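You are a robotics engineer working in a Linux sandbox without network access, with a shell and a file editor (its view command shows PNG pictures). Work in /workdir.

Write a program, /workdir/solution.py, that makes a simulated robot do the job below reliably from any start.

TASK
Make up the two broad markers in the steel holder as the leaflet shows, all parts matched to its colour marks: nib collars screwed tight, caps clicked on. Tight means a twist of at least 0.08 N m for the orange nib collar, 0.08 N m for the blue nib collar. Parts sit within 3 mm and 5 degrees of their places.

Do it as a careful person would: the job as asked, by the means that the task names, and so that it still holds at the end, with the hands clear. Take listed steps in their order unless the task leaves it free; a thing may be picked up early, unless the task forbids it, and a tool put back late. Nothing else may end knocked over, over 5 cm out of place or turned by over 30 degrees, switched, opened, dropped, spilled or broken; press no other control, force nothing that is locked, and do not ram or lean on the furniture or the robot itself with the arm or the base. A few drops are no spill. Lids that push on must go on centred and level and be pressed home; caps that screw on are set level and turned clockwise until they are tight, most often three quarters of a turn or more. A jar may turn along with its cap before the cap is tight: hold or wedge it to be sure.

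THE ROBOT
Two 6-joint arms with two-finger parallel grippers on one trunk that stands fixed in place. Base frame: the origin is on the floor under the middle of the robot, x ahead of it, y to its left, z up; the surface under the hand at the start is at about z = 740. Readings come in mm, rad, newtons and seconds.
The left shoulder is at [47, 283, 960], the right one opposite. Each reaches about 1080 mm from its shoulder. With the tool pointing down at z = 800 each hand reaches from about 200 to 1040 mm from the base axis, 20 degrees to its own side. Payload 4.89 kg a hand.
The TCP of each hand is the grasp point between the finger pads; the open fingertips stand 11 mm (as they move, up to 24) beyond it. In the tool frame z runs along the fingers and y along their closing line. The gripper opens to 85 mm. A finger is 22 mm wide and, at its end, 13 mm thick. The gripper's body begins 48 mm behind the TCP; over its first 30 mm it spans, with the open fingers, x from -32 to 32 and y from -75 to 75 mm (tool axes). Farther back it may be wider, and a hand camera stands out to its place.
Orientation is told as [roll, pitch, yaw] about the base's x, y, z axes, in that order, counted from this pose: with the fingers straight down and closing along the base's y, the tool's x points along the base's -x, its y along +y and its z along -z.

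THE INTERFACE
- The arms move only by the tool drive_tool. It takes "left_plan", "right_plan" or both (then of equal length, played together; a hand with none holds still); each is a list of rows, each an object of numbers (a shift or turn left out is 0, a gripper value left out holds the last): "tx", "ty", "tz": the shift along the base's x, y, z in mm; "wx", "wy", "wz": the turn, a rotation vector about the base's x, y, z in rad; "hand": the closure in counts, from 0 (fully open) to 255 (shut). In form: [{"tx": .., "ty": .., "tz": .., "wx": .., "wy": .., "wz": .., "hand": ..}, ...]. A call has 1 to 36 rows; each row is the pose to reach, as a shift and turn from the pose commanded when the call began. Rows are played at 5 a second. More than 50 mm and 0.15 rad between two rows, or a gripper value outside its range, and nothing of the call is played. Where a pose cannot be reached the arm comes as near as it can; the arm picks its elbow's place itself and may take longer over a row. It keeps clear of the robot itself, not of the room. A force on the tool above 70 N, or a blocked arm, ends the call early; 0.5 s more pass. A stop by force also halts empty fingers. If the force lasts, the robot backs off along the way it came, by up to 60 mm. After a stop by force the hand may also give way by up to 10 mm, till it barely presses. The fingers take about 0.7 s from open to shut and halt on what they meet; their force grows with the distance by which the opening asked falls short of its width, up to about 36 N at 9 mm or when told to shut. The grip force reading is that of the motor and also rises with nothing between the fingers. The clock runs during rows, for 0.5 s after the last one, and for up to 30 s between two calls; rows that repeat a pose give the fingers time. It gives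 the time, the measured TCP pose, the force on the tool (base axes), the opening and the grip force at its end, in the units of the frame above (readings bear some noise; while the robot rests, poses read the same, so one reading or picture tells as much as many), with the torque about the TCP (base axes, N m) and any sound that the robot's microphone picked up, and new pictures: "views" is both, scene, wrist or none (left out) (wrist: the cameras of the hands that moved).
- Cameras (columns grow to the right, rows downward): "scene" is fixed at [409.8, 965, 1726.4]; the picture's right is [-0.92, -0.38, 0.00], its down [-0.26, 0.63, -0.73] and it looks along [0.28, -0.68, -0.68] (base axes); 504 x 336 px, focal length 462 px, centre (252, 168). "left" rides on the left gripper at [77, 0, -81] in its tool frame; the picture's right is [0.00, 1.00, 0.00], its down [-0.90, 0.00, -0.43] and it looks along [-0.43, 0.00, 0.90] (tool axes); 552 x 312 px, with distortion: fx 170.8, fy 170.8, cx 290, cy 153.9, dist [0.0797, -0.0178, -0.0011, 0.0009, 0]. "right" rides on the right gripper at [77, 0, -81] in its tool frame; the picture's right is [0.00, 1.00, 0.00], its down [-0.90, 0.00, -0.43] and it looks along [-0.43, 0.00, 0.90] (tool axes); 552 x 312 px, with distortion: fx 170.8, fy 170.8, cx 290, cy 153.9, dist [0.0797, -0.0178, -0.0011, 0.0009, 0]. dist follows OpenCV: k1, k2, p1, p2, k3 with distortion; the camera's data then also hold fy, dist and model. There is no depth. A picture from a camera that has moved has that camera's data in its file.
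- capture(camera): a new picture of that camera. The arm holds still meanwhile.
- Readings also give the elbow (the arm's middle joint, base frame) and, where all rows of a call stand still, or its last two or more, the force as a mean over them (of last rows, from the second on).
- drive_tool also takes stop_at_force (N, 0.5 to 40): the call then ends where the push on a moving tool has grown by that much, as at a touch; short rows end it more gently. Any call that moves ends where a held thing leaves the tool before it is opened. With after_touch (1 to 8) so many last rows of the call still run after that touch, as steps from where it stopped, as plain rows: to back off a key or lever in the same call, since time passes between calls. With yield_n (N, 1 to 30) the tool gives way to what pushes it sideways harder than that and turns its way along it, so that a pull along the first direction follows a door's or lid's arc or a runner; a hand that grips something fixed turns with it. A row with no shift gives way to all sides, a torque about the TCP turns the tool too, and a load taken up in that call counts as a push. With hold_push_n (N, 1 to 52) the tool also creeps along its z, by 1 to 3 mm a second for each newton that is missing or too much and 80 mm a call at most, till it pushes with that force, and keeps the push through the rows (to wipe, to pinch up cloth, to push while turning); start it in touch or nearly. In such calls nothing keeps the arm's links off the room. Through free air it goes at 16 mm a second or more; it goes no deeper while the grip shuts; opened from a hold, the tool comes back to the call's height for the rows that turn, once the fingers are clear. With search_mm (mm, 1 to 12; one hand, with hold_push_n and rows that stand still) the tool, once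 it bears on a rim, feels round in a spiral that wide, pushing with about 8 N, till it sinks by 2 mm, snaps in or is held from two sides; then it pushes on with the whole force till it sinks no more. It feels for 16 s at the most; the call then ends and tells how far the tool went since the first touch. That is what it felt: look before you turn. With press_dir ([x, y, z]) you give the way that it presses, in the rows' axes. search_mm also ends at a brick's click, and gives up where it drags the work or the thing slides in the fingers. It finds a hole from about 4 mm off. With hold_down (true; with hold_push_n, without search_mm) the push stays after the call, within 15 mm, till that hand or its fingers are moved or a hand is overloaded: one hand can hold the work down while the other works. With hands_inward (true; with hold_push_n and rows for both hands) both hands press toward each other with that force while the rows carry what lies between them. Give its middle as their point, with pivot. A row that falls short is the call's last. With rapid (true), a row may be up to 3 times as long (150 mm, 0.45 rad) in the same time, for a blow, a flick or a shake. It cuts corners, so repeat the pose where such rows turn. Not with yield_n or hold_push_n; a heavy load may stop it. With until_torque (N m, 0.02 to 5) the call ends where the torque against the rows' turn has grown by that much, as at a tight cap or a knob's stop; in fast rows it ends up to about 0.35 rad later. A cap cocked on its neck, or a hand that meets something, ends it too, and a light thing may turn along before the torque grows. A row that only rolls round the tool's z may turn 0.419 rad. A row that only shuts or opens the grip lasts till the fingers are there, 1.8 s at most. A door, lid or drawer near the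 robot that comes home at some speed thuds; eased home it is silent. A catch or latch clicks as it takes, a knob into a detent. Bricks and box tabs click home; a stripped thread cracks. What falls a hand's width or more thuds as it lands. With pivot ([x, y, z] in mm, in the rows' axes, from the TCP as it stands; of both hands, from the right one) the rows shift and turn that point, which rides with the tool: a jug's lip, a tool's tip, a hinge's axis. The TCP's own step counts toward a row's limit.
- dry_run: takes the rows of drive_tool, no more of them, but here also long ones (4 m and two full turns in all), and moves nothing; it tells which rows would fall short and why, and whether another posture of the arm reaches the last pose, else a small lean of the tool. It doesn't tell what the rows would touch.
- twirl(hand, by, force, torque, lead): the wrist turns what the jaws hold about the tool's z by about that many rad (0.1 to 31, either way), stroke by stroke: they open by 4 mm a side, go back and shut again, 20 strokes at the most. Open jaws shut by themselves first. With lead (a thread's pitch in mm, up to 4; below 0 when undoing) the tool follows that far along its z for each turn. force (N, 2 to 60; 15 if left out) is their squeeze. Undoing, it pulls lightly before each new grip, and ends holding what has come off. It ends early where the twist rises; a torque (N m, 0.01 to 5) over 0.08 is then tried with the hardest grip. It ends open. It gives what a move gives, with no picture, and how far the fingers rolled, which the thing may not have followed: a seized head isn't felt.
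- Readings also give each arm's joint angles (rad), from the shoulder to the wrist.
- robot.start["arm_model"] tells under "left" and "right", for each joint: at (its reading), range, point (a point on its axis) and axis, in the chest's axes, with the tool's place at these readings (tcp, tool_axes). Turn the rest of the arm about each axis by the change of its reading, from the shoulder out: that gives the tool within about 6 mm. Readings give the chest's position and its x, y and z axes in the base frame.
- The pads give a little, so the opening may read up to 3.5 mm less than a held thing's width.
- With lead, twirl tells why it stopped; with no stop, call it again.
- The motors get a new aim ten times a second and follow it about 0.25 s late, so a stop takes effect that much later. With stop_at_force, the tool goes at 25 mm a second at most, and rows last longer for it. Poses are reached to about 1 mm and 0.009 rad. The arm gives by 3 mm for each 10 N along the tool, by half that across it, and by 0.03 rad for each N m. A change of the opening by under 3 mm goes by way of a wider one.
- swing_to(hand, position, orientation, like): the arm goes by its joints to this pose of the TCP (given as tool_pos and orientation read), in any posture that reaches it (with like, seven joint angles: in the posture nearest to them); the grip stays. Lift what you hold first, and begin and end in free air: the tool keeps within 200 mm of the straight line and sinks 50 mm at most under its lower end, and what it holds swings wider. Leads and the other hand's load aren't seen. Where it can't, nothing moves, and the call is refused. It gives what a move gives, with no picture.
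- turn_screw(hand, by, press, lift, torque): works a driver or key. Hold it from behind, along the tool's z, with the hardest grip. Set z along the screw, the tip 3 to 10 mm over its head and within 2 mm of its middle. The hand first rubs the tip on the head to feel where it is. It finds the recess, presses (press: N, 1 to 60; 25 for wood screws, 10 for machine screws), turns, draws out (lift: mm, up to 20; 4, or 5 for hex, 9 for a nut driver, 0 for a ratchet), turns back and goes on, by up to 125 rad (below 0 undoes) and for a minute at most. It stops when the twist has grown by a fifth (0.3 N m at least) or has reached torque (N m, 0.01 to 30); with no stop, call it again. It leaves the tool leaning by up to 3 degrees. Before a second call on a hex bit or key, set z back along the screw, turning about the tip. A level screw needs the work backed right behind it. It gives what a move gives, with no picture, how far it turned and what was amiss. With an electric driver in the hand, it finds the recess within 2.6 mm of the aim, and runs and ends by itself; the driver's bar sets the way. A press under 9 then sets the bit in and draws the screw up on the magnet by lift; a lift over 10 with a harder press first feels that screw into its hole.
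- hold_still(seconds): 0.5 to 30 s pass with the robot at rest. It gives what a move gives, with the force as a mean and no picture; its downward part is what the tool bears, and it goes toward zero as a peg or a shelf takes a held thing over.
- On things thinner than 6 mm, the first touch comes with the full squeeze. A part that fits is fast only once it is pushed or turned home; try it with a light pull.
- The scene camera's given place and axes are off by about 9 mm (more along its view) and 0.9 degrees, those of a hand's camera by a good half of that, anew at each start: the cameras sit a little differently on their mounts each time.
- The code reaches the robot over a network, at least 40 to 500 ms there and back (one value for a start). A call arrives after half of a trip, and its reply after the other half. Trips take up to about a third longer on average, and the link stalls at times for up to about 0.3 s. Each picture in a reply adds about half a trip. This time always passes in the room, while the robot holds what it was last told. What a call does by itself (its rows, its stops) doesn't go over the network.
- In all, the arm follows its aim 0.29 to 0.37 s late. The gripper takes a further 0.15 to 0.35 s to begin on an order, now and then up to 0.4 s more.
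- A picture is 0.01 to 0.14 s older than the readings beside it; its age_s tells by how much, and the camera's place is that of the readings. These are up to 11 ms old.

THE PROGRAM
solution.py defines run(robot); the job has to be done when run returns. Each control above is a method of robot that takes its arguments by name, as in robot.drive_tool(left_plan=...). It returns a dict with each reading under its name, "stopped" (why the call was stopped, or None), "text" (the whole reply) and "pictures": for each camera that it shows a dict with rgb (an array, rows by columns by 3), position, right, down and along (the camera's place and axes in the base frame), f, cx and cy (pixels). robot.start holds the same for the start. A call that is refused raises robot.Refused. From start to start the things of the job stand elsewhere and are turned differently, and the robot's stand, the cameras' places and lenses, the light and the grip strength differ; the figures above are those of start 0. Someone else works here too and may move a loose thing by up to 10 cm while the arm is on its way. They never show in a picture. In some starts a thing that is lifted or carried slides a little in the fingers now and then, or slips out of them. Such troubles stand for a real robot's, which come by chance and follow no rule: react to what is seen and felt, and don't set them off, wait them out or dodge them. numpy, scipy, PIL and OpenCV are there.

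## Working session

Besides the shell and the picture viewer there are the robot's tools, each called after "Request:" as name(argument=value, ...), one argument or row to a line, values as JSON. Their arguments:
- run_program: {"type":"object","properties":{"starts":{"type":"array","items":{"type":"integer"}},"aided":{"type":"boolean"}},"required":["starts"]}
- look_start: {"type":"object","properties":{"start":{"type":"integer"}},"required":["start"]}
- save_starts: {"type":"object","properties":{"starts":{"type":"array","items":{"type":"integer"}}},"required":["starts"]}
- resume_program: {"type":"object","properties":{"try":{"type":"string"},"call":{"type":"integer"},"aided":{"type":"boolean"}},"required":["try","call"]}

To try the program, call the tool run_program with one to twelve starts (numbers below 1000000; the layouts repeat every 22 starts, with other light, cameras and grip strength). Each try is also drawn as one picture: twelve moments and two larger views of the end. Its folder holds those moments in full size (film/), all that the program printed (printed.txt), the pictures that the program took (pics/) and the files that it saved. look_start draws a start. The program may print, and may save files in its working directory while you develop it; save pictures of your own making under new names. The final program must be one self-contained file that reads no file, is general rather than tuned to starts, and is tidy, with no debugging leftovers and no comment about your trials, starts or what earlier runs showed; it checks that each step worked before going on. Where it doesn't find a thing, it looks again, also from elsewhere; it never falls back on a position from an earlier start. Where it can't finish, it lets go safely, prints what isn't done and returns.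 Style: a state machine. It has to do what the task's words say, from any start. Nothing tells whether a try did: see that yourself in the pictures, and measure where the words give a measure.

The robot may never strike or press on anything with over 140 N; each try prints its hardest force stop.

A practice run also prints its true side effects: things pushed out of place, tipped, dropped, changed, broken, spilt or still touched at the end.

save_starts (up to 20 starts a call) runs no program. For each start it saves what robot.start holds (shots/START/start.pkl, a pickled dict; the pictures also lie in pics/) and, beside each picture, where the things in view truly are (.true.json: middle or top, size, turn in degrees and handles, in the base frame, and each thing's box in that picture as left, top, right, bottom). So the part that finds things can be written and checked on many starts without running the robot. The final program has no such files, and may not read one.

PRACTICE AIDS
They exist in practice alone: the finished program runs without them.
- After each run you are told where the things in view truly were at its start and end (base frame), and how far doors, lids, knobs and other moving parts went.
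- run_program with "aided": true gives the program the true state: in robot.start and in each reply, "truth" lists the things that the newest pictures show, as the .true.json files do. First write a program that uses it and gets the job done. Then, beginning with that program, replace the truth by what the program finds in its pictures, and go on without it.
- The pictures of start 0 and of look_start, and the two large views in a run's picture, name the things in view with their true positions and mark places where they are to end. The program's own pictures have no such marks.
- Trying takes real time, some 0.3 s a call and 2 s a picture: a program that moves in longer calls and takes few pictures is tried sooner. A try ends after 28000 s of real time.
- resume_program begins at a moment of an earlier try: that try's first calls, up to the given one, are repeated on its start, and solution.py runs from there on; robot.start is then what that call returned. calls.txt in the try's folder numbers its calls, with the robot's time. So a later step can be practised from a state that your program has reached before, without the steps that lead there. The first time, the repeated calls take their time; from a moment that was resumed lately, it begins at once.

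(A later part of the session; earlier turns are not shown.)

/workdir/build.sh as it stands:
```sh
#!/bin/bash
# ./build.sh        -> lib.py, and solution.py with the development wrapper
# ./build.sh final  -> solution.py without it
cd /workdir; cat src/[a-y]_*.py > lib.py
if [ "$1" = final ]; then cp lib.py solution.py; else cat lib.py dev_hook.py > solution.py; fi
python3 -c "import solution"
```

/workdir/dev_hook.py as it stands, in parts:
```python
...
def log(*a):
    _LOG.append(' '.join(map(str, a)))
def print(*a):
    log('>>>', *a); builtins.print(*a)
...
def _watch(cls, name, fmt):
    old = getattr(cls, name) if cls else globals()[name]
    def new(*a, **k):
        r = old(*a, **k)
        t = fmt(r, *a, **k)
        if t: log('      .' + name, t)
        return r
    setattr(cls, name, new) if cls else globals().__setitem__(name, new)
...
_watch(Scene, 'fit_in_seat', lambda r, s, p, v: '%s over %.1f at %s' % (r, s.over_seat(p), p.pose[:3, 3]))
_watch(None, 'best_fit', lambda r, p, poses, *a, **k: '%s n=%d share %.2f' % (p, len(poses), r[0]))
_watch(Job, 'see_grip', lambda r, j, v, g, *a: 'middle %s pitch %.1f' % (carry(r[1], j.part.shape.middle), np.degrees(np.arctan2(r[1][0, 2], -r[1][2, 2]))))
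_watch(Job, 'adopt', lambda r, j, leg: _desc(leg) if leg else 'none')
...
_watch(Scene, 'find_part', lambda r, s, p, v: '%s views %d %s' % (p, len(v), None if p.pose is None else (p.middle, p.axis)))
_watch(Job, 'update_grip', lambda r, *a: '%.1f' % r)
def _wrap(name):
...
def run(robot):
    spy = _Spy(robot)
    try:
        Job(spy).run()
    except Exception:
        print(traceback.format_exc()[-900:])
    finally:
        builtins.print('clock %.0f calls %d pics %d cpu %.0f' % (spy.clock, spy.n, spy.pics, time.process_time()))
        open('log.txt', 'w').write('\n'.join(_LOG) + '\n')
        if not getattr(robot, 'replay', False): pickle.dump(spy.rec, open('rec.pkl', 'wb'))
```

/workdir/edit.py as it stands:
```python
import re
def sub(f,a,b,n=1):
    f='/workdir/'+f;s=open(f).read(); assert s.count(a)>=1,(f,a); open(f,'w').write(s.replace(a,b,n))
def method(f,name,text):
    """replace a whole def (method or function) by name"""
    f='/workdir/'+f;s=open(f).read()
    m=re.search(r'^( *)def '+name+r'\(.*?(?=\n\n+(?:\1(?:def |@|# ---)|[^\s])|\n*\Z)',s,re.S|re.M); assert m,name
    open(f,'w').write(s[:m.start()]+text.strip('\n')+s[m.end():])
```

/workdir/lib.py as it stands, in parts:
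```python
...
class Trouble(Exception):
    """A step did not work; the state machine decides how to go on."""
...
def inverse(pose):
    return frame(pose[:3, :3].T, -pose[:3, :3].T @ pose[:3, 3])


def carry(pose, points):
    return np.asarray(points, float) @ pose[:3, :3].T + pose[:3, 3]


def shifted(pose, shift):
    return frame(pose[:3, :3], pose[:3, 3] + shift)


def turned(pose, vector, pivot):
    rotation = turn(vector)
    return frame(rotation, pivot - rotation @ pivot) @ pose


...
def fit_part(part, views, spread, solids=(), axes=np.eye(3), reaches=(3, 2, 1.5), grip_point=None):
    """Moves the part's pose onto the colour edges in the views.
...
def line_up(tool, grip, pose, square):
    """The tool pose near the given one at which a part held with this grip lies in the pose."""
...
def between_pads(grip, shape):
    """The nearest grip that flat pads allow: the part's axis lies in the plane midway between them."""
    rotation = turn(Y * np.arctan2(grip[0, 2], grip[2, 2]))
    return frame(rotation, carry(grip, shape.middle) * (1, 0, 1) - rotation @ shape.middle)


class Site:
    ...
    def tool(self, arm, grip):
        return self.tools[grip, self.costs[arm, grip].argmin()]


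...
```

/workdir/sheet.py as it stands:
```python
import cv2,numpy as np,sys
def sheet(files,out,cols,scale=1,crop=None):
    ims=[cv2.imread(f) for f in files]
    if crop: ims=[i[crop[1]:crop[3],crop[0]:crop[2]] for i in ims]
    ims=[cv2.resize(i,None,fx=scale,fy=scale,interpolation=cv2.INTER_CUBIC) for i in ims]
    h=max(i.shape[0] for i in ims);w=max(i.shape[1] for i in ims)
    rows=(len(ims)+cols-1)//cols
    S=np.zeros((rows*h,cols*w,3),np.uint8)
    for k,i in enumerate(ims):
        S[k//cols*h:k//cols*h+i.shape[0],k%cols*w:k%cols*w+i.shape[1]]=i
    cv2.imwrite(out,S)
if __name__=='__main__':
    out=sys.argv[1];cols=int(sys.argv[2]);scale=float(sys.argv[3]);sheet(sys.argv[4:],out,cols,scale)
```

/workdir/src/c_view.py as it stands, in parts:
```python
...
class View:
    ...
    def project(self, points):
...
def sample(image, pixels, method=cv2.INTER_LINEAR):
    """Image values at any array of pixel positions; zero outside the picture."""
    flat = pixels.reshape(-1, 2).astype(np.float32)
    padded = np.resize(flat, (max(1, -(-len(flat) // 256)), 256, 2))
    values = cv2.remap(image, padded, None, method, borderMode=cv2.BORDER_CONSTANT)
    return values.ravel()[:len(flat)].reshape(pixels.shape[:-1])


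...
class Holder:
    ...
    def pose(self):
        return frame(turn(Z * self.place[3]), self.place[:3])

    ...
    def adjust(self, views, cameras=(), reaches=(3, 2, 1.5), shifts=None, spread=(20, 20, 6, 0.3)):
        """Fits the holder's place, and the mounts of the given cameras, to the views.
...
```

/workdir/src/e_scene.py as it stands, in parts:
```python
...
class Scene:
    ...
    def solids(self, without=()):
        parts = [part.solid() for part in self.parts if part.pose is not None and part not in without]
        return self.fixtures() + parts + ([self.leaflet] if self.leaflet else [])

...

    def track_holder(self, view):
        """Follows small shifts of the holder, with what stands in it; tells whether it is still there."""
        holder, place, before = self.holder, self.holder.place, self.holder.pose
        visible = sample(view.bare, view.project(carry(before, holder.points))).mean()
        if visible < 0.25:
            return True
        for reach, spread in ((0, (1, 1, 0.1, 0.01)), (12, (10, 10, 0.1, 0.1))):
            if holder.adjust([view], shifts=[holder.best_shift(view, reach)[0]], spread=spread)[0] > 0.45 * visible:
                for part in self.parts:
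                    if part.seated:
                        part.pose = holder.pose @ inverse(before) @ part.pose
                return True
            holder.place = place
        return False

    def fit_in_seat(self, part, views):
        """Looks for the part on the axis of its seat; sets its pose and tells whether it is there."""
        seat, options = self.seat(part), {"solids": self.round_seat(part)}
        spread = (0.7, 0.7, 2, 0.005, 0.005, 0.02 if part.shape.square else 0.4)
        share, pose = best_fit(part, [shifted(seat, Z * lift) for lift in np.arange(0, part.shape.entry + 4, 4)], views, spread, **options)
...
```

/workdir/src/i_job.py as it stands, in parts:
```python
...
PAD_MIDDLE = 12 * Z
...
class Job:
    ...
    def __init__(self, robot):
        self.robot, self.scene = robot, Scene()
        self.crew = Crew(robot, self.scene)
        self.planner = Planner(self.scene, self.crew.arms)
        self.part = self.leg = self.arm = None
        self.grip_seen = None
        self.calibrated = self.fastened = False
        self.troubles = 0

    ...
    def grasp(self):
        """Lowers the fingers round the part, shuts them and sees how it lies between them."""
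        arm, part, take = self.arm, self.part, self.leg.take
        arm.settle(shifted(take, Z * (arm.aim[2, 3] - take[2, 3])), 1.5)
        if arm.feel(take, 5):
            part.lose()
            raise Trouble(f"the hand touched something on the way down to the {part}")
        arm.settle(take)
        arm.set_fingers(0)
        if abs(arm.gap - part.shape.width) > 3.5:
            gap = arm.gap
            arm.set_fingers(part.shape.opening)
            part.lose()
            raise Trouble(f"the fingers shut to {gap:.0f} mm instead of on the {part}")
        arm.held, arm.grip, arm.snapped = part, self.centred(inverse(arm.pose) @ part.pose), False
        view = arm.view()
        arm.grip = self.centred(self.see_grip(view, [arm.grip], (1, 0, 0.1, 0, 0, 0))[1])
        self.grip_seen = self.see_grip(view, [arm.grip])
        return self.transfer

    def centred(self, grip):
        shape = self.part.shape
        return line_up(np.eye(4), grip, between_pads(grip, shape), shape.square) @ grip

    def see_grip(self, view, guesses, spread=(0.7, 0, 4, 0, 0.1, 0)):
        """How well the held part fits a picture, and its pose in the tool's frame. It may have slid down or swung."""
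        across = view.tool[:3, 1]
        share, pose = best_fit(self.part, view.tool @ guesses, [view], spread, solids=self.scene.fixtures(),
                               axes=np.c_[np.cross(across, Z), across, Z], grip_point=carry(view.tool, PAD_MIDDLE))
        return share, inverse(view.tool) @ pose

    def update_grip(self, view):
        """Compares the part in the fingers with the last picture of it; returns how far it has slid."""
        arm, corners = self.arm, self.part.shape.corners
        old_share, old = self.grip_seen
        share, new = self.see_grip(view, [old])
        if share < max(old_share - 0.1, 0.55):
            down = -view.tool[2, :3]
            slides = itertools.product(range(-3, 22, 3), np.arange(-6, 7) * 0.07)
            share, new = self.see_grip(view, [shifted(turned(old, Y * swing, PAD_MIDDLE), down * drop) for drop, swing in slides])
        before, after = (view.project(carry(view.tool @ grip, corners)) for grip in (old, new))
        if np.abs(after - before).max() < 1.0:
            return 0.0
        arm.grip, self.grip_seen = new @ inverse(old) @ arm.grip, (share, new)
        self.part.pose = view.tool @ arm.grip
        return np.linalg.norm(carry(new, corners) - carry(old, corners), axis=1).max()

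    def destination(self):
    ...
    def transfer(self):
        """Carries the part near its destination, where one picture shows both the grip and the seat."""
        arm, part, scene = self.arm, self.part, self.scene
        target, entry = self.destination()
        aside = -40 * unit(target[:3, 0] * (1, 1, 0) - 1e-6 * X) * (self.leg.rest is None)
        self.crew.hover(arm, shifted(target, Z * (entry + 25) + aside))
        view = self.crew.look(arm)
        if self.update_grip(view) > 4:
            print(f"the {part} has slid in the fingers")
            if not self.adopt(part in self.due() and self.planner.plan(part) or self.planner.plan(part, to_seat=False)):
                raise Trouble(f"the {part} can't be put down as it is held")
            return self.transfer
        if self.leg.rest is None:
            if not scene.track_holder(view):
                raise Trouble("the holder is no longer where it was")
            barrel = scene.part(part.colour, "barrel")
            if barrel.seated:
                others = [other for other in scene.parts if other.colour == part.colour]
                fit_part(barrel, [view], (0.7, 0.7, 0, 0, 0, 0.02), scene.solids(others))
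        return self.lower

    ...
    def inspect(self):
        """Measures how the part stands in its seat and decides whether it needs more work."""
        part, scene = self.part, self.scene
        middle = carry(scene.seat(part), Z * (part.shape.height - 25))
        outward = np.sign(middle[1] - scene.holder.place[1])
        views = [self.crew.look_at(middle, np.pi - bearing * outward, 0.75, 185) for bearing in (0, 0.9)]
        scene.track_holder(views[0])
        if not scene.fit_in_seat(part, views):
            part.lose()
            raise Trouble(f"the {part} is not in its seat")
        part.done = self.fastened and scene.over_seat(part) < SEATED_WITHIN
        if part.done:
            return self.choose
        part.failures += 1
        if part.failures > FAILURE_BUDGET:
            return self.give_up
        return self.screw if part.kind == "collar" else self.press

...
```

```bash
cd /workdir; python3 - <<'EOF'
from edit import *
sub('dev_hook.py',"if not getattr(robot, 'replay', False):","if type(robot).__name__ != 'Replay':")
EOF
cat > lg.sh <<'EOF'
#!/bin/bash
# lg.sh RUN FROM_PATTERN N : condensed log
awk -v pat="$2" -v N="${3:-100}" '$0~pat{p=1} p{print}' /workdir/runs/$1*/log.txt | grep -v "aim-pose\|presence\|age [1-9]\|CHOOSE\|views'" | grep -v "^    #[0-9]* drive . [0-9]*  \[.*gap [0-9.]*  $" | sed -e 's/^ *//' -e 's/stopped in row//; s/ hand)//; s/belief-truth/b-t/' | cut -c1-190 | head -${3:-100}
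EOF
chmod +x lg.sh; ./lg.sh 014_start5 "APPROACH orange cartridge" 175
```

```text
[190s cpu 44] APPROACH orange cartridge
.refine orange cartridge 0.80 [840.6  93.2 796.9]
.refine orange cartridge 0.91 [840.7  93.4 796.9]
.refine blue cartridge 0.91 [840.6 157.2 796.9]
= orange cartridge b-t [-0.3  0.4 -1.1] tilt 0/0 age 0
[210s cpu 45] GRASP orange cartridge
#82 drive l 7 {'stop_a': 5} [842.   94.6 852.4] f [ 0.   0.3 -0.4] gap 27.7  
.best_fit orange cartridge n=1 share 0.63
.see_grip middle [ 0.5  0.  55. ] pitch 0.0
.best_fit orange cartridge n=1 share 0.65
.see_grip middle [ 0.1 -0.  55. ] pitch 0.6
= orange cartridge b-t [ 0.1  1.  -1.2] tilt 0/1 age 0
[216s cpu 45] TRANSFER orange cartridge
.best_fit orange cartridge n=1 share 0.70
.see_grip middle [ 0.2  0.  54.5] pitch 0.8
.update_grip 0.0
.track_holder True [725.7 124.8 783.2   0.1]
= orange cartridge b-t [-0.9  0.9 -0.8] tilt 0/1 age 0
[222s cpu 45] LOWER orange cartridge
#92 drive l 34 {'stop_a': 4} [725.4 165.2 878.6] f [ 0.5  0.2 -0.4] gap 12.7  
= orange cartridge b-t [-0.3  0.4 -1.2] tilt 0/0 age 0
[234s cpu 45] RELEASE orange cartridge
= orange cartridge b-t [-1.3  1.4 15.8] tilt 0/0 age 0
[235s cpu 45] INSPECT orange cartridge
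.track_holder True [725.6 124.9 783.2   0.2]
.best_fit orange cartridge n=23 share 0.80
.fit_in_seat True over 1.0 at [725.5 164.8 760.2]
= orange cartridge b-t [-0.5  0.8 -0. ] tilt 0/0 age 0
.adopt left cost 1.1 take[lean 0 az 0 yaw -16 z 852] leave[lean 0 az 0 yaw -15 z 878] SEAT
[245s cpu 55] APPROACH blue cartridge
.refine blue cartridge 0.80 [840.1 157.  797. ]
.refine blue cartridge 0.91 [840.  157.3 797. ]
= blue cartridge b-t [-1.   0.3 -1. ] tilt 0/0 age 0
[263s cpu 56] GRASP blue cartridge
#105 drive l 7 {'stop_a': 5} [839.5 156.7 850.6] f [-0.6 -1.2  0.2] gap 27.7  
.best_fit blue cartridge n=1 share 0.76
.see_grip middle [ 0.4 -0.  53.7] pitch -0.5
.best_fit blue cartridge n=1 share 0.69
.see_grip middle [ 1.3 -0.  53.7] pitch -1.6
= blue cartridge b-t [-1.1 -0.3 -0.7] tilt 0/0 age 0
[268s cpu 56] TRANSFER blue cartridge
.best_fit blue cartridge n=1 share 0.80
.see_grip middle [-0.5  0.  53.5] pitch 0.9
.update_grip 3.9
.track_holder True [725.5 124.7 783.2   0.1]
= blue cartridge b-t [ 0.4 -0.3 -0.5] tilt 3/0 age 0
[273s cpu 56] LOWER blue cartridge
#117 drive l 34 {'stop_a': 4} [726.5  84.2 946.6] f [-0.9  0.5  1. ] gap 13.0  4 (left: touch 
#120 drive l 34 {'stop_a': 4} [727.7  85.4 876. ] f [-0.2  0.4 -0.2] gap 13.0  
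= blue cartridge b-t [ 0.   0.3 -0. ] tilt 0/3 age 0
[292s cpu 56] RELEASE blue cartridge
= blue cartridge b-t [ 2.   0.3 15. ] tilt 0/0 age 0
[293s cpu 56] INSPECT blue cartridge
.track_holder True [725.2 125.  783.2  -0. ]
.best_fit blue cartridge n=23 share 0.76
.fit_in_seat True over -0.5 at [725.5  85.4 758.8]
= blue cartridge b-t [ 0.5  0.5 -1.5] tilt 0/0 age 0
.adopt left cost 1.5 take[lean 0 az 0 yaw -17 z 769] leave[lean 0 az 0 yaw -0 z 865] SEAT
[303s cpu 59] APPROACH orange collar
.refine orange collar 0.88 [608.1  63.1 766.2]
.refine orange collar 0.91 [608.   63.3 766.2]
.refine blue collar 0.83 [647.2   4.  774.3]
.refine blue cap 0.94 [636.8 153.2 765.8]
= orange collar b-t [-0.   0.3 -0.8] tilt 0/0 age 0
[313s cpu 60] GRASP orange collar
#131 drive l 13 {'stop_a': 5} [608.4  62.2 769.4] f [1.4 0.  0.4] gap 44.5  
.best_fit orange collar n=1 share 0.45
.see_grip middle [-0.4  0.   2.7] pitch 0.2
.best_fit orange collar n=1 share 0.48
.see_grip middle [1.  0.  0.5] pitch 0.9
= orange collar b-t [ 0.2 -0.1 -0.6] tilt 0/0 age 0
[322s cpu 61] TRANSFER orange collar
.best_fit orange collar n=1 share 0.56
.see_grip middle [1.2 0.  0.4] pitch -0.4
.update_grip 0.9
.track_holder True [725.7 124.9 783.2   0.1]
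= orange collar b-t [-0.2 -0.3 -0.2] tilt 1/0 age 0
[328s cpu 61] LOWER orange collar
#144 drive l 14 {'stop_a': 4} [725.2 166.1 874.8] f [ 0.4 -1.2  1.8] gap 29.5  10 (left: touch 
#145 drive l 5 {'hold_p': 10, 'search': 4} [724.6 164.1 869.9] f [ 1.4 -3.4  6.1] gap 29.5 the left went: [-0.5, -1.8, -4.9] 
#149 drive l 6 {'stop_a': 4} [724.8 164.2 869.9] f [ 0.7 -3.2 -0.3] gap 29.5  3 (left: touch 
= orange collar b-t [ 0.1  0.1 -0.5] tilt 1/0 age 0
[359s cpu 61] RELEASE orange collar
= orange collar b-t [-0.9  0.1 -0.5] tilt 1/0 age 0
[361s cpu 61] INSPECT orange collar
.track_holder True [725.4 124.1 783.2   0.2]
.best_fit orange collar n=6 share 0.52
.best_fit orange collar n=4 share 0.70
.fit_in_seat True over 5.2 at [725.6 164.6 840.5]
= orange collar b-t [-0.4  0.6 -0.5] tilt 0/0 age 0
[371s cpu 62] SCREW orange collar
#159 drive l 13 {'stop_a': 5} [725.  163.  868.9] f [ 0.2  0.2 -0.2] gap 44.5  
#161 twirl l 0 {'by': 15.6918986447234, 'force': 20, 'torque': 0.18, 'lead': 3.0} [725.4 163.8 866.4] f [ 0.8  0.2 -0.4] gap 43.9 fingers rolled: 12.689 | strokes: 7 | stopped: the twist at 
= orange collar b-t [-0.4  0.6  4.5] tilt 0/0 age 0
[442s cpu 62] INSPECT orange collar
.track_holder True [725.1 124.5 783.2   0.2]
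.best_fit orange collar n=6 share 0.47
.best_fit orange collar n=4 share 0.66
.fit_in_seat True over 0.6 at [726.3 164.3 835.8]
= orange collar b-t [ 0.3  0.4 -0.2] tilt 0/0 age 0
.adopt left cost 1.5 take[lean 0 az 0 yaw -17 z 777] leave[lean 0 az 0 yaw 0 z 865] SEAT
[453s cpu 65] APPROACH blue collar
.refine blue collar 0.85 [647.3   4.1 774.2]
.refine blue collar 0.90 [647.1   4.1 774.2]
= blue collar b-t [ 0.1  0.1 -0.8] tilt 0/0 age 0
[462s cpu 65] GRASP blue collar
#173 drive l 13 {'stop_a': 5} [646.1   3.9 776.8] f [-0.3 -0.7 -0.2] gap 43.9  
.best_fit blue collar n=1 share 0.58
.see_grip middle [-0.1 -0.   2. ] pitch 0.0
.best_fit blue collar n=1 share 0.65
.see_grip middle [ 0.9 -0.   0.8] pitch -0.1
= blue collar b-t [ 0.1  0.1 -1. ] tilt 0/0 age 0
[470s cpu 65] TRANSFER blue collar
.best_fit blue collar n=1 share 0.69
.see_grip middle [ 0.8 -0.   1.1] pitch -0.6
.update_grip 0.0
.track_holder True [725.6 124.4 783.2  -0.3]
= blue collar b-t [-0.1  0.5 -1.4] tilt 0/0 age 0
[475s cpu 65] LOWER blue collar
#184 drive l 14 {'stop_a': 4} [725.5  84.  869.2] f [ 1.1  0.2 -0.4] gap 29.7  12 (left: touch 
= blue collar b-t [ 0.5  0.2 -0.8] tilt 0/0 age 0
[484s cpu 65] RELEASE blue collar
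= blue collar b-t [ 0.5 -0.8 -0.8] tilt 0/0 age 0
[485s cpu 66] INSPECT blue collar
.track_holder True [725.4 124.3 783.2  -0.4]
.best_fit blue collar n=6 share 0.62
.best_fit blue collar n=4 share 0.69
.fit_in_seat True over 5.8 at [725.1  84.9 841.1]
= blue collar b-t [ 0.  -0.   0.1] tilt 0/0 age 0
[495s cpu 66] SCREW blue collar
#193 drive l 13 {'stop_a': 5} [724.2  82.8 870.9] f [ 0.1 -0.1 -1.1] gap 44.7  
#195 twirl l 0 {'by': 16.963049620342385, 'force': 20, 'torque': 0.18, 'lead': 3.0} [725.4  84.  867.4] f [ 0.3  0.8 -0.1] gap 43.9 fingers rolled: 12.514 | strokes: 7 | stopped: the twist a
= blue collar b-t [-1.   1.   5.1] tilt 0/0 age 0
[564s cpu 66] INSPECT blue collar
.track_holder True [725.4 124.4 783.2  -0.6]
.best_fit blue collar n=6 share 0.62
.best_fit blue collar n=4 share 0.69
.fit_in_seat True over 0.3 at [725.7  84.6 835.6]
= blue collar b-t [-0.3  0.6 -0.4] tilt 0/0 age 0
[574s cpu 67] EXAMINE orange cap
.hollowness [None, 1.01]
.hollowness [None, 1.01]
= orange cap b-t [ 0.1 -0.3 -0.2] tilt 0/0 age 0
.adopt left cost 0.5 take[lean 0 az 0 yaw -22 z 785] leave[lean 0 az 0 yaw -1 z 897] SEAT
[574s cpu 71] APPROACH orange cap
.refine orange cap 0.88 [755.9 -77.9 765.7]
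.refine orange cap 0.94 [755.8 -77.9 765.8]
= orange cap b-t [-0.2  0.1 -0.2] tilt 0/0 age 0
[587s cpu 71] GRASP orange cap
#206 drive l 8 {'stop_a': 5} [756.1 -77.1 785.7] f [-0.1  0.2 -0.3] gap 43.9  
.best_fit orange cap n=1 share 0.72
.see_grip middle [-0.3 -0.  19.2] pitch -0.1
.best_fit orange cap n=1 share 0.71
.see_grip middle [-0.1 -0.  19. ] pitch -0.4
= orange cap b-t [ 0.5 -0.2 -1.3] tilt 0/0 age 0
[593s cpu 71] TRANSFER orange cap
.best_fit orange cap n=1 share 0.80
.see_grip middle [ 0.2 -0.  18.4] pitch -1.1
.update_grip 0.0
.track_holder True [725.6 124.2 783.2  -0.5]
= orange cap b-t [-0.   0.  -0.8] tilt 0/0 age 0
[599s cpu 72] LOWER orange cap
#218 drive l 18 {'stop_a': 4} [725.3 165.1 898.2] f [1.2 0.3 1.7] gap 29.4  18 (left: touch 
= orange cap b-t [-0.6  0.4 -0.7] tilt 0/0 age 0
[610s cpu 72] CLICK orange cap
#219 drive l 5 {'hold_p': 16} [726.  164.4 896.7] f [-1.8 -1.3 15.7] gap 29.4 heard: snap 
= orange cap b-t [-0.6  0.4  0.3] tilt 0/0 age 0
[614s cpu 72] RELEASE orange cap
= orange cap b-t [-0.6  1.4  0.3] tilt 0/0 age 0
[616s cpu 72] INSPECT orange cap
.track_holder True [725.2 124.3 783.2  -0.3]
.best_fit orange cap n=9 share 0.72
.fit_in_seat True over 0.4 at [726.  164.8 860.1]
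= orange cap b-t [-0.   0.8 -0.4] tilt 0/0 age 0
[625s cpu 72] EXAMINE blue cap
```

```bash
cd /workdir; ./lg.sh 014_start1 "INSPECT orange cartridge" 8; grep -A8 "INSPECT orange cartridge" runs/014_start1/log.txt | grep pic; ls runs/014_start1/pics | grep png | sed -n '33,37p'
```

```text
[286s cpu 47] INSPECT orange cartridge
.track_holder True [710.  124.5 784.2  -0.2]
.best_fit orange cartridge n=23 share 0.23
.fit_in_seat False over 10.3 at [709.9 163.9 770.4]
>>> inspect: the orange cartridge is not in its seat
[299s cpu 48] RECOVER orange cartridge
[299s cpu 48] LOCATE orange cartridge
= orange barrel b-t [-16.2   0.2   0.9] tilt 0/0 age 0
    #96 drive l 1 {'views': 'wrist'} [689.5 164.8 905.6] f [ 1.1 -0.3  0.1] gap 27.6  pic 34
    #99 drive l 1 {'views': 'wrist'} [728.6 224.6 903.7] f [-0.3 -0.6 -0.2] gap 27.6  pic 35
116_left.png
124_left.png
127_left.png
131_left.png
133_left.png
```

```bash
cd /workdir; grep -h "fit_mounts" runs/01[34]*/log.txt; grep track_holder runs/014_start1/log.txt; python3 - <<'EOF'
from sheet import sheet
R='runs/014_start1/pics/'
import glob
f=sorted(glob.glob(R+'*.png'))
print(f[31:36])
sheet([f[33],f[34],f[32],f[21]],'tmp/a.png',2,1.5,(80,0,500,300))
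EOF
```

```text
      .fit_mounts [ 78  83  90  97  35  87  98  65  96 100  97  85  66  96  99  94] place [725.5 124.2 784.1   0.1]
      .fit_mounts [30 85 94 92 34 88 97 78 99 97 97 90 71 96 99 96] place [725.8 125.  783.2   0.1]
      .track_holder True [725.7 124.  784.1   0.2]
      .track_holder True [725.3 123.9 784.1   0.4]
      .track_holder True [725.7 124.4 784.2   0.1]
      .track_holder True [725.2 124.4 784.2   0. ]
      .track_holder True [725.4 124.4 784.2   0.2]
      .track_holder True [710.  124.5 784.2  -0.2]
['runs/014_start1/pics/112_left.png', 'runs/014_start1/pics/116_left.png', 'runs/014_start1/pics/124_left.png', 'runs/014_start1/pics/127_left.png', 'runs/014_start1/pics/131_left.png']
```

View /workdir/tmp/a.png

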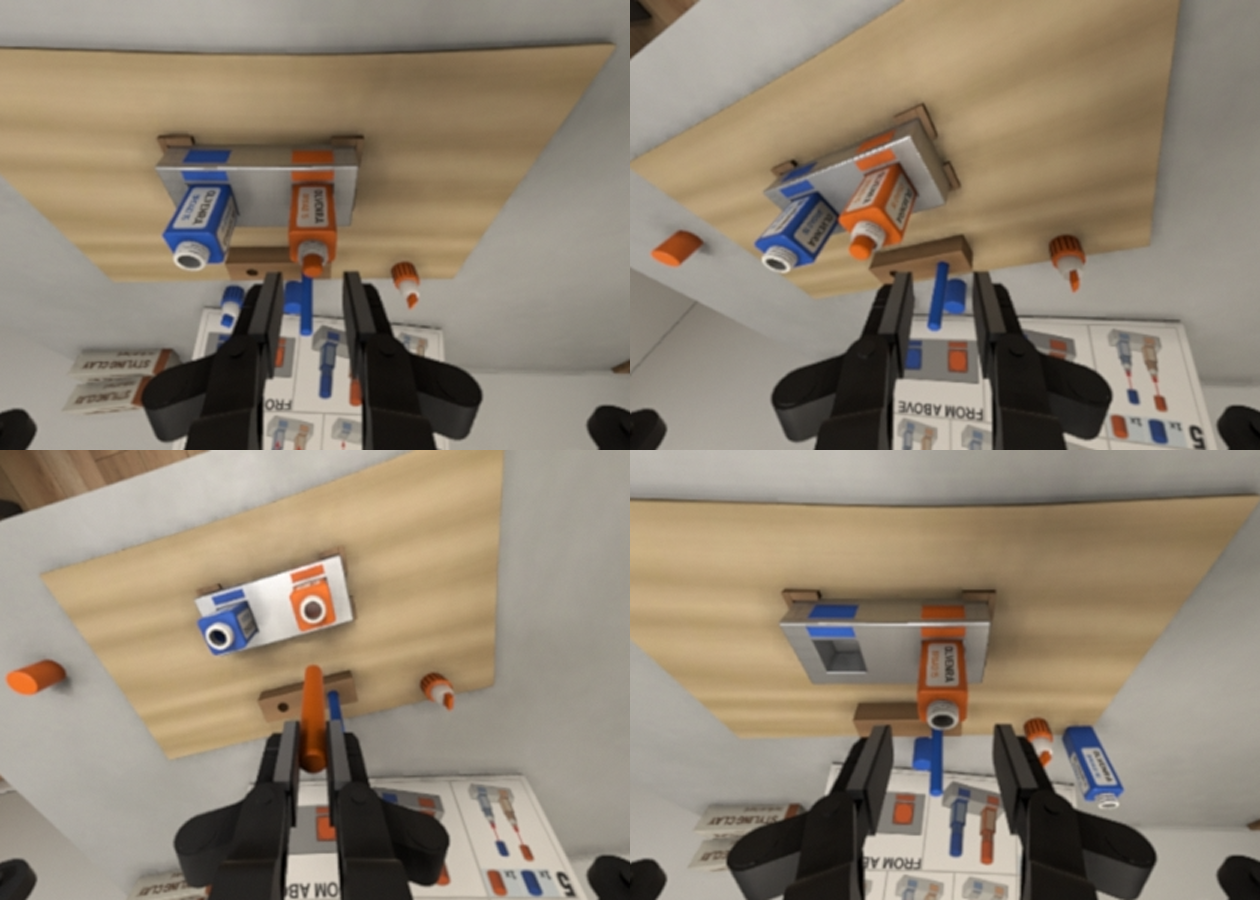

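```bash
cd /workdir; python3 - <<'EOF'
from edit import *
method('src/e_scene.py','track_holder','''
    def track_holder(self, view):
        """Follows small shifts of the holder, with what stands in it; tells whether it is still there."""
        holder, place, before = self.holder, self.holder.place, self.holder.pose
        visible = sample(view.bare, view.project(carry(before, holder.points))).mean()
        if holder.adjust([view], spread=(1, 1, 0.05, 0.01))[0] < 0.4 * visible or visible < 0.2:
            holder.place = place
            return visible < 0.2
        for part in self.parts:
            if part.seated:
                part.pose = holder.pose @ inverse(before) @ part.pose
        return True

    def track_barrel(self, colour, views):
        """Fits the place of a seated barrel within the play of its socket; tells whether it is there."""
        marker = [part for part in self.parts if part.colour == colour]
        hiding = self.solids(marker)
        return fit_part(marker[0], views, (0.7, 0.7, 0, 0, 0, 0.02), hiding)[0] > 0.35
''')
sub('src/i_job.py','''        if self.leg.rest is None:
            if not scene.track_holder(view):
                raise Trouble("the holder is no longer where it was")
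            barrel = scene.part(part.colour, "barrel")
            if barrel.seated:
                others = [other for other in scene.parts if other.colour == part.colour]
                fit_part(barrel, [view], (0.7, 0.7, 0, 0, 0, 0.02), scene.solids(others))
''','''        if self.leg.rest is None:
            found = scene.track_holder(view)
            if part.kind != "barrel":
                found |= scene.track_barrel(part.colour, [view])
            if not found:
                raise Trouble("the holder is no longer where it was")
''')
sub('src/i_job.py','''        scene.track_holder(views[0])
''','')
sub('src/i_job.py','''        arm.held, arm.grip, arm.snapped = part, self.centred(inverse(arm.pose) @ part.pose), False
        view = arm.view()
        arm.grip = self.centred(self.see_grip(view, [arm.grip], (1, 0, 0.1, 0, 0, 0))[1])
        self.grip_seen = self.see_grip(view, [arm.grip])
        return self.transfer

    def centred(self, grip):
        shape = self.part.shape
        return line_up(np.eye(4), grip, between_pads(grip, shape), shape.square) @ grip
''','''        grip = inverse(arm.pose) @ part.pose
        arm.grip = line_up(np.eye(4), grip, between_pads(grip, part.shape), part.shape.square) @ grip
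        arm.held, arm.snapped = part, False
        return self.transfer
''')
sub('src/i_job.py','shuts them and sees how it lies between them.','and shuts them.')
sub('src/i_job.py','round the part, and shuts','round the part and shuts')
sub('src/i_job.py','        self.grip_seen = None\n','')
sub('src/i_job.py','spread=(0.7, 0, 4, 0, 0.1, 0)','spread=(0.2, 0, 4, 0, 0.1, 0)')
method('src/i_job.py','update_grip','''
    def update_grip(self, view):
        """Checks how the part lies in the fingers; returns how far it has slid."""
        old, corners = self.arm.grip, self.part.shape.corners
        share, new = self.see_grip(view, [old])
        if share < 0.6:
            down = -view.tool[2, :3]
            slides = itertools.product(range(-3, 22, 3), np.arange(-6, 7) * 0.07)
            far_share, far = self.see_grip(view, [shifted(turned(old, Y * swing, PAD_MIDDLE), down * drop) for drop, swing in slides])
            new = far if far_share > share + 0.08 else new
        slide = np.linalg.norm(carry(new, corners) - carry(old, corners), axis=1).max()
        if slide < 2.0:
            return 0.0
        self.arm.grip, self.part.pose = new, view.tool @ new
        return slide
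''')
sub('dev_hook.py',"_watch(Job, 'update_grip', lambda r, *a: '%.1f' % r)","_watch(Job, 'update_grip', lambda r, j, v: '%.1f grip %s' % (r, carry(j.arm.grip, j.part.shape.middle)))\n_watch(Scene, 'track_barrel', lambda r, s, c, v: '%s %s' % (r, s.part(c, 'barrel').pose[:3, 3]))")
sub('dev_hook.py',"lambda r, p, poses, *a, **k: '%s n=%d share %.2f' % (p, len(poses), r[0]))","lambda r, p, poses, *a, **k: len(poses) > 1 and 'n=%d share %.2f' % (len(poses), r[0]))")
sub('dev_hook.py',"'middle %s pitch %.1f' % (","'%.2f middle %s pitch %.1f' % (r[0], ")
EOF
./build.sh
```

```text
(no output)
```

Request:
run_program(
  starts=[0,1,2,3],
  aided=true,
)

```text
start 0: the program ran to its end; ended at 792 s after 275 calls; force stops 0; side effects: none; picture: runs/015_start0/film.png
truly, at the start (base frame, mm): orange marker barrel middle [719.0, -227.0, 756.0], turned 170.0 degrees; orange ink cartridge middle [841.0, 43.0, 798.0], turned -90.0 degrees; blue marker barrel middle [781.0, -117.0, 793.0], turned -15.0 degrees; blue ink cartridge middle [841.0, 107.0, 798.0], turned -90.0 degrees; orange nib collar middle [664.0, 360.0, 767.0], turned 64.0 degrees; orange broad marker cap middle [795.0, 115.0, 766.0], turned 117.0 degrees; blue nib collar middle [918.0, -33.0, 767.0], turned -174.0 degrees; blue broad marker cap middle [612.0, 207.0, 758.0], turned 75.0 degrees; steel marker holder middle [726.0, 75.0, 766.0], turned -90.0 degrees
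truly, at the end (base frame, mm): orange marker barrel middle [727.0, 113.0, 801.0], turned -90.0 degrees; blue marker barrel middle [726.0, 33.0, 801.0], turned 88.0 degrees; orange nib collar middle [727.0, 113.0, 863.0], turned 61.0 degrees; orange broad marker cap middle [727.0, 113.0, 879.0], turned -73.0 degrees; blue nib collar middle [726.0, 33.0, 863.0], turned 180.0 degrees; blue broad marker cap middle [726.0, 33.0, 879.0], turned 77.0 degrees
the blue barrel has slid in the fingers
both markers are made up
clock 792 calls 275 pics 62 cpu 106

start 1: the program ran to its end; ended at 854 s after 253 calls; force stops 0; side effects: none; picture: runs/015_start1/film.png
truly, at the start (base frame, mm): orange marker barrel middle [652.0, -44.0, 793.0], turned 0.0 degrees; orange ink cartridge middle [841.0, 93.0, 798.0], turned -90.0 degrees; blue marker barrel middle [887.0, 337.0, 793.0], turned 94.0 degrees; blue ink cartridge middle [841.0, 157.0, 798.0], turned -90.0 degrees; orange nib collar middle [871.0, 281.0, 775.0], turned 173.0 degrees; orange broad marker cap middle [732.0, -173.0, 758.0], turned 99.0 degrees; blue nib collar middle [935.0, 45.0, 767.0], turned -144.0 degrees; blue broad marker cap middle [925.0, 135.0, 758.0], turned 153.0 degrees; steel marker holder middle [726.0, 125.0, 766.0], turned -90.0 degrees
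truly, at the end (base frame, mm): orange marker barrel middle [725.0, 165.0, 801.0], turned -1.0 degrees; blue marker barrel middle [725.0, 85.0, 801.0], turned -89.0 degrees; orange nib collar middle [725.0, 165.0, 863.0], turned -176.0 degrees; orange broad marker cap middle [725.0, 165.0, 879.0], turned 129.0 degrees; blue nib collar middle [725.0, 85.0, 863.0], turned -130.0 degrees; blue broad marker cap middle [725.0, 85.0, 879.0], turned 156.0 degrees
transfer: the blue barrel left the fingers
the blue collar is no longer where it was
both markers are made up
clock 854 calls 253 pics 68 cpu 85

start 2: the program ran to its end; ended at 789 s after 284 calls; force stops 0; side effects: none; picture: runs/015_start2/film.png
truly, at the start (base frame, mm): orange marker barrel middle [741.0, -319.0, 785.0], turned -94.0 degrees; orange ink cartridge middle [841.0, -57.0, 798.0], turned -90.0 degrees; blue marker barrel middle [684.0, 163.0, 793.0], turned -105.0 degrees; blue ink cartridge middle [841.0, 7.0, 798.0], turned -90.0 degrees; orange nib collar middle [750.0, 137.0, 775.0], turned -179.0 degrees; orange broad marker cap middle [600.0, -83.0, 754.0], turned 84.0 degrees; blue nib collar middle [787.0, -39.0, 775.0], turned -173.0 degrees; blue broad marker cap middle [885.0, 172.0, 766.0], turned 172.0 degrees; steel marker holder middle [726.0, -25.0, 766.0], turned -90.0 degrees; marker project board middle [766.0, -25.0, 757.0], turned -90.0 degrees
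truly, at the end (base frame, mm): orange marker barrel middle [726.0, 15.0, 801.0], turned -2.0 degrees; blue marker barrel middle [725.0, -65.0, 801.0], turned -92.0 degrees; orange nib collar middle [726.0, 15.0, 863.0], turned -167.0 degrees; orange broad marker cap middle [726.0, 15.0, 879.0], turned -136.0 degrees; blue nib collar middle [725.0, -65.0, 863.0], turned -178.0 degrees; blue broad marker cap middle [725.0, -65.0, 879.0], turned -179.0 degrees
transfer: the orange barrel left the fingers
both markers are made up
clock 789 calls 284 pics 67 cpu 86

start 3: the program ran to its end; ended at 234 s after 76 calls; force stops 0; side effects: none; picture: runs/015_start3/film.png
truly, at the start (base frame, mm): orange marker barrel middle [786.0, -152.0, 793.0], turned 30.0 degrees; orange ink cartridge middle [841.0, -57.0, 798.0], turned -90.0 degrees; blue marker barrel middle [955.0, 112.0, 756.0], turned -173.0 degrees; blue ink cartridge middle [841.0, 7.0, 798.0], turned -90.0 degrees; orange nib collar middle [642.0, 78.0, 775.0], turned 94.0 degrees; orange broad marker cap middle [931.0, -76.0, 758.0], turned -58.0 degrees; blue nib collar middle [667.0, -236.0, 775.0], turned 68.0 degrees; blue broad marker cap middle [916.0, -199.0, 755.0], turned 90.0 degrees; steel marker holder middle [726.0, -25.0, 766.0], turned -90.0 degrees; marker project board middle [766.0, -25.0, 757.0], turned -90.0 degrees
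truly, at the end (base frame, mm): orange marker barrel middle [726.0, 15.0, 801.0], turned 0.0 degrees; orange ink cartridge middle [841.0, -57.0, 798.0], turned -90.0 degrees; blue marker barrel middle [695.0, 260.0, 756.0], turned -180.0 degrees; blue ink cartridge middle [841.0, 7.0, 798.0], turned -90.0 degrees; orange nib collar middle [642.0, 78.0, 775.0], turned 94.0 degrees; orange broad marker cap middle [931.0, -76.0, 758.0], turned -58.0 degrees; blue nib collar middle [667.0, -236.0, 775.0], turned 68.0 degrees; blue broad marker cap middle [916.0, -199.0, 755.0], turned 90.0 degrees
approach: the left arm finds no free way
approach: the left arm finds no free way
approach: the left arm finds no free way
approach: the left arm finds no free way
approach: the left arm finds no free way
approach: the left arm finds no free way
approach: the left arm finds no free way
approach: the left arm finds no free way
approach: the left arm finds no free way
not done: blue barrel, orange cartridge, blue cartridge, orange collar, blue collar, orange cap, blue cap
clock 234 calls 76 pics 25 cpu 46
```

```bash
ls /workdir/runs/015_start0
```

```text
calls.txt
film
film.png
log.txt
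pics
printed.txt
rec.pkl
solution.py
```

```bash
cd /workdir; grep -h fit_mounts runs/015*/log.txt; ./lg.sh 015_start0 "APPROACH .* barrel" 62; echo; ./lg.sh 015_start1 "APPROACH blue barrel" 48
```

```text
      .fit_mounts [ 55  92  99  98  83  88 100  66  94  99  92  81  75  97  99  97] place [725.5  75.6 783.4  -0. ]
      .fit_mounts [77 83 86 98 34 81 97 70 99 99 97 87 62 97 99 94] place [725.6 124.3 784.    0. ]
      .fit_mounts [ 97  56  94  99  94  95 100  80  99  99  92  92  76  97 100  99] place [726.1 -25.1 783.9  -0.1]
      .fit_mounts [36 83 67 94 96 98 92 65 96 98 91 84 54 94 92 85] place [725.9 -24.9 784.1  -0. ]
[83s cpu 33] APPROACH orange barrel
.refine orange barrel 0.91 [ 719.  -225.1  755.4]
.refine orange barrel 0.95 [ 719.3 -225.4  755.4]
= orange barrel b-t [ 0.3  1.6 -0.6] tilt 90/90 age 0
[128s cpu 34] GRASP orange barrel
#41 drive r 8 {'stop_a': 5} [ 714.  -256.2  768.9] f [ 0.2 -0.1 -0.3] gap 46.4  
= orange barrel b-t [ 0.3  1.6 -0.6] tilt 90/90 age 0
[133s cpu 34] TRANSFER orange barrel
.see_grip 0.35 middle [11.6 -0.  31.3] pitch -43.0
.best_fit n=117 share 0.38
.see_grip 0.38 middle [11.4 -0.  31.7] pitch -43.7
.update_grip 2.4 grip [11.6 -0.  31.3]
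.track_holder True [726.2  75.3 783.4   0.2]
= orange barrel b-t [ 1.6 -0.2  0.3] tilt 2/0 age 0
[142s cpu 37] LOWER orange barrel
#50 drive r 17 {'stop_a': 4} [713.8 115.  858. ] f [ 0.7 -0.6 -0.7] gap 32.1  5 (right: touch 
#51 drive r 5 {'hold_p': 10, 'search': 4} [713.9 115.3 831.6] f [ 0.5 -0.3  1.9] gap 32.1 the right went: [0.6, -0.1, -26.6] |  5 (right: it sank and bears again, or is held from two sides 
#52 drive r 4 {'stop_a': 4} [713.8 115.3 831.5] f [ 0.  -0.2  2. ] gap 32.1  3 (right: touch 
= orange barrel b-t [ 1.4 -0.3 -0. ] tilt 1/1 age 0
[159s cpu 37] RELEASE orange barrel
= orange barrel b-t [ 1.4 -0.3  1. ] tilt 1/0 age 0
[160s cpu 37] INSPECT orange barrel
.best_fit n=8 share 0.88
.fit_in_seat True over 0.1 at [725.8 115.4 755.5]
= orange barrel b-t [-0.3  0.5 -0.5] tilt 0/0 age 0
.adopt right cost 0.3 take[lean 0 az 0 yaw -14 z 827] leave[lean 0 az 0 yaw 90 z 835] SEAT
[176s cpu 40] APPROACH blue barrel
.refine blue barrel 0.89 [ 780.9 -116.3  792.4]
.refine blue barrel 0.95 [ 780.6 -116.6  792.4]
= blue barrel b-t [-0.4  0.4 -0.6] tilt 0/0 age 0
[192s cpu 41] GRASP blue barrel
#68 drive r 10 {'stop_a': 5} [ 780.5 -116.3  826.5] f [ 0.2  0.3 -1.2] gap 45.6  
= blue barrel b-t [-0.4  0.4 -0.6] tilt 0/0 age 0
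[198s cpu 41] TRANSFER blue barrel
.see_grip 0.44 middle [-0.5  0.  34.8] pitch 0.1
.best_fit n=117 share 0.53
.see_grip 0.53 middle [-1.2  0.  38. ] pitch -2.5
.update_grip 5.1 grip [-1.2  0.  38. ]
>>> the blue barrel has slid in the fingers
.adopt right cost 0.2 take[lean 4 az -42 yaw 0 z 939] leave[lean 3 az 0 yaw 90 z 838] SEAT
= blue barrel b-t [ 1.2  1.9 -3.5] tilt 2/0 age 0
[206s cpu 44] TRANSFER blue barrel
.see_grip 0.58 middle [-2.4  0.  37.2] pitch -0.2
.best_fit n=117 share 0.59
.see_grip 0.59 middle [-2.4  0.  37. ] pitch -0.5
.update_grip 3.3 grip [-2.4  0.  37.2]
.track_holder True [725.9  75.4 783.4  -0.1]
= blue barrel b-t [ 0.2  2.7 -2.8] tilt 3/3 age 0
[213s cpu 47] LOWER blue barrel
#82 drive r 17 {'stop_a': 4} [725.7  32.9 860.4] f [ 1.3  2.9 -1.7] gap 31.9  7 (right: touch 
#83 drive r 5 {'hold_p': 10, 'search': 4} [726.8  33.2 834.7] f [-3.  -5.  10.5] gap 31.9 the right went: [1.0, 0.1, 0.1] 
#87 drive r 2 {'stop_a': 4} [726.8  33.2 834.7] f [-0.1 -2.4  2.5] gap 31.9  
= blue barrel b-t [ 0.3  3.3 -3.1] tilt 1/1 age 0
[254s cpu 47] RELEASE blue barrel
= blue barrel b-t [ 0.3  3.3 -3.1] tilt 1/0 age 0
[256s cpu 47] INSPECT blue barrel
.best_fit n=8 share 0.75
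.fit_in_seat True over 0.2 at [726.6  33.5 755.6]
= blue barrel b-t [-0.3  0.5 -0.4] tilt 0/0 age 0
.adopt left cost 1.0 take[lean 0 az 0 yaw -47 z 850] leave[lean 0 az 0 yaw -15 z 876] SEAT
[268s cpu 57] APPROACH orange cartridge
.refine orange cartridge 0.79 [841.2  42.7 797.1]

[188s cpu 34] APPROACH blue barrel
.refine blue barrel 0.87 [887.1 336.4 793. ]
.refine blue barrel 0.92 [887.2 336.3 793. ]
.refine orange collar 0.87 [871.  280.2 775.1]
= blue barrel b-t [ 0.2 -0.7  0. ] tilt 0/0 age 0
[203s cpu 35] GRASP blue barrel
#66 drive l 10 {'stop_a': 5} [887.4 336.7 827.5] f [-0.9 -0.4  0.1] gap 46.3  
= blue barrel b-t [ 0.2 -0.7  0. ] tilt 0/0 age 0
[213s cpu 35] TRANSFER blue barrel
#70 drive l 16  [795.4 170.  905. ] f [-0.1 -1.  -0.6] gap 0.0  1 (left: the held thing left the tool 
= blue barrel b-t [ 92.2 166.3   0. ] tilt 0/0 age 0
>>> transfer: the blue barrel left the fingers
[222s cpu 35] RECOVER blue barrel
[224s cpu 35] LOCATE blue barrel
= orange barrel b-t [ 0.2 -0.9  0.7] tilt 0/0 age 0
= orange cartridge b-t [-0.1 -0.7 -0.2] tilt 0/0 age 0
= blue cartridge b-t [-0.2 -0.7 -0.2] tilt 0/0 age 0
= orange collar b-t [ 0.  -0.8  0.1] tilt 0/0 age 0
= blue collar b-t [ 0.6 -1.1  0.1] tilt 0/0 age 0
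= orange cap b-t [ 0.1 -1.   0.6] tilt 0/0 age 0
= blue cap b-t [-0.1 -0.4  0.5] tilt 0/0 age 0
[230s cpu 35] LOCATE blue barrel
= orange barrel b-t [ 0.2 -0.9  0.7] tilt 0/0 age 0
= orange cartridge b-t [-0.1 -0.7 -0.2] tilt 0/0 age 0
= blue cartridge b-t [-0.2 -0.7 -0.2] tilt 0/0 age 0
= orange collar b-t [ 0.  -0.8  0.1] tilt 0/0 age 0
= blue collar b-t [ 0.6 -1.1  0.1] tilt 0/0 age 0
= orange cap b-t [ 0.1 -1.   0.6] tilt 0/0 age 0
= blue cap b-t [-0.1 -0.4  0.5] tilt 0/0 age 0
[236s cpu 35] LOCATE blue barrel
.find_part blue barrel views 2 None
= orange barrel b-t [ 0.2 -0.9  0.7] tilt 0/0 age 0
= orange cartridge b-t [-0.1 -0.7 -0.2] tilt 0/0 age 0
= blue cartridge b-t [-0.2 -0.7 -0.2] tilt 0/0 age 0
= orange collar b-t [ 0.  -0.8  0.1] tilt 0/0 age 0
= blue collar b-t [ 0.6 -1.1  0.1] tilt 0/0 age 0
= orange cap b-t [ 0.1 -1.   0.6] tilt 0/0 age 0
= blue cap b-t [-0.1 -0.4  0.5] tilt 0/0 age 0
[247s cpu 36] LOCATE blue barrel
.find_part blue barrel views 3 (array([794.8, 169.3, 793.1]), array([0., 0., 1.]))
= orange barrel b-t [ 0.2 -0.9  0.7] tilt 0/0 age 0
= blue barrel b-t [-0.2 -0.7  0.1] tilt 0/0 age 0
= orange cartridge b-t [-0.1 -0.7 -0.2] tilt 0/0 age 0
= blue cartridge b-t [-0.2 -0.7 -0.2] tilt 0/0 age 0
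= orange collar b-t [ 0.  -0.8  0.1] tilt 0/0 age 0
= blue collar b-t [ 0.6 -1.1  0.1] tilt 0/0 age 0
= orange cap b-t [ 0.1 -1.   0.6] tilt 0/0 age 0
= blue cap b-t [-0.1 -0.4  0.5] tilt 0/0 age 0
```

```bash
cd /workdir; ./lg.sh 015_start2 "GRASP orange barrel" 30;  echo; ./lg.sh 015_start3 "fit_in_seat" 30
```

```text
[126s cpu 33] GRASP orange barrel
#41 drive r 10 {'stop_a': 5} [ 741.8 -317.6  819.7] f [-0.1 -0.3  0.5] gap 46.9  
= orange barrel b-t [ 0.6  0.4 -0.1] tilt 0/0 age 0
[132s cpu 33] TRANSFER orange barrel
#45 drive r 15  [764.6 -32.7 901.6] f [0.8 0.4 0.3] gap 0.0  11 (right: the held thing left the tool 
= orange barrel b-t [  -9.4 -145.6   -8.1] tilt 0/0 age 0
>>> transfer: the orange barrel left the fingers
[137s cpu 33] RECOVER orange barrel
[138s cpu 33] LOCATE orange barrel
= blue barrel b-t [0.2 0.5 0. ] tilt 0/0 age 0
= orange cartridge b-t [ 0.1  0.1 -0.3] tilt 0/0 age 0
= blue cartridge b-t [ 0.3 -0.1 -0.4] tilt 0/0 age 0
= orange collar b-t [ 0.2 -0.  -0.1] tilt 0/0 age 0
= blue collar b-t [ 0.4 -0.4 -0. ] tilt 0/0 age 0
= orange cap b-t [-0.1  0.3  1.1] tilt 90/90 age 0
= blue cap b-t [0.9 0.2 0.4] tilt 0/0 age 0
[142s cpu 33] LOCATE orange barrel
= blue barrel b-t [0.2 0.5 0. ] tilt 0/0 age 0
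= orange cartridge b-t [ 0.1  0.1 -0.3] tilt 0/0 age 0
= blue cartridge b-t [ 0.3 -0.1 -0.4] tilt 0/0 age 0
= orange collar b-t [ 0.2 -0.  -0.1] tilt 0/0 age 0
= blue collar b-t [ 0.4 -0.4 -0. ] tilt 0/0 age 0
= orange cap b-t [-0.1  0.3  1.1] tilt 90/90 age 0
= blue cap b-t [0.9 0.2 0.4] tilt 0/0 age 0
[148s cpu 33] LOCATE orange barrel
.find_part orange barrel views 2 (array([ 751. , -172.9,  792.9]), array([0., 0., 1.]))
= orange barrel b-t [-0.   0.1 -0.1] tilt 0/0 age 0
= blue barrel b-t [0.2 0.5 0. ] tilt 0/0 age 0
= orange cartridge b-t [ 0.1  0.1 -0.3] tilt 0/0 age 0
= blue cartridge b-t [ 0.3 -0.1 -0.4] tilt 0/0 age 0

.fit_in_seat True over 1.0 at [725.8  15.7 757.1]
= orange barrel b-t [-0.3  0.7  1.1] tilt 0/0 age 0
.adopt left cost 8.5 take[lean 15 az 7 yaw 7 z 775] leave[lean 15 az 0 yaw 0 z 775] rest [651. 260. 756.] ax [1. 0. 0.]
[187s cpu 39] APPROACH blue barrel
.refine blue barrel 0.92 [955.6 112.4 756.1]
.refine blue barrel 0.95 [955.7 112.4 756.1]
= blue barrel b-t [0.7 0.4 0.1] tilt 90/90 age 0
[202s cpu 40] GRASP blue barrel
#66 drive l 8 {'stop_a': 5} [951.5 111.8 774.7] f [-0.3  0.5  1.1] gap 46.5  
= blue barrel b-t [0.7 0.4 0.1] tilt 90/90 age 0
[208s cpu 40] TRANSFER blue barrel
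.see_grip 0.85 middle [ 0.8 -0.  18.8] pitch -104.7
.update_grip 0.0 grip [ 0.9  0.  18.7]
= blue barrel b-t [ 0.7 -0.1  0.9] tilt 90/90 age 0
[215s cpu 40] LOWER blue barrel
#73 drive l 5 {'stop_a': 4} [691.9 260.5 774.6] f [-0.4  0.2  0.3] gap 32.1  4 (left: touch 
= blue barrel b-t [1.1 0.5 0.8] tilt 90/90 age 0
[220s cpu 40] RELEASE blue barrel
= blue barrel b-t [1.1 0.5 0.1] tilt 90/90 age 0
.adopt left cost 3.1 take[lean 45 az -180 yaw 0 z 770] leave[lean 45 az 0 yaw 0 z 832] SEAT
[222s cpu 40] APPROACH blue barrel
= blue barrel b-t [1.1 0.5 0.1] tilt 90/90 age 0
>>> approach: the left arm finds no free way
[222s cpu 41] RECOVER blue barrel
= blue barrel b-t [1.1 0.5 0.1] tilt 90/90 age 0
.adopt left cost 3.1 take[lean 45 az -180 yaw 0 z 770] leave[lean 45 az 0 yaw 0 z 832] SEAT
[222s cpu 41] APPROACH blue barrel
= blue barrel b-t [1.1 0.5 0.1] tilt 90/90 age 0
>>> approach: the left arm finds no free way
[222s cpu 41] RECOVER blue barrel
```

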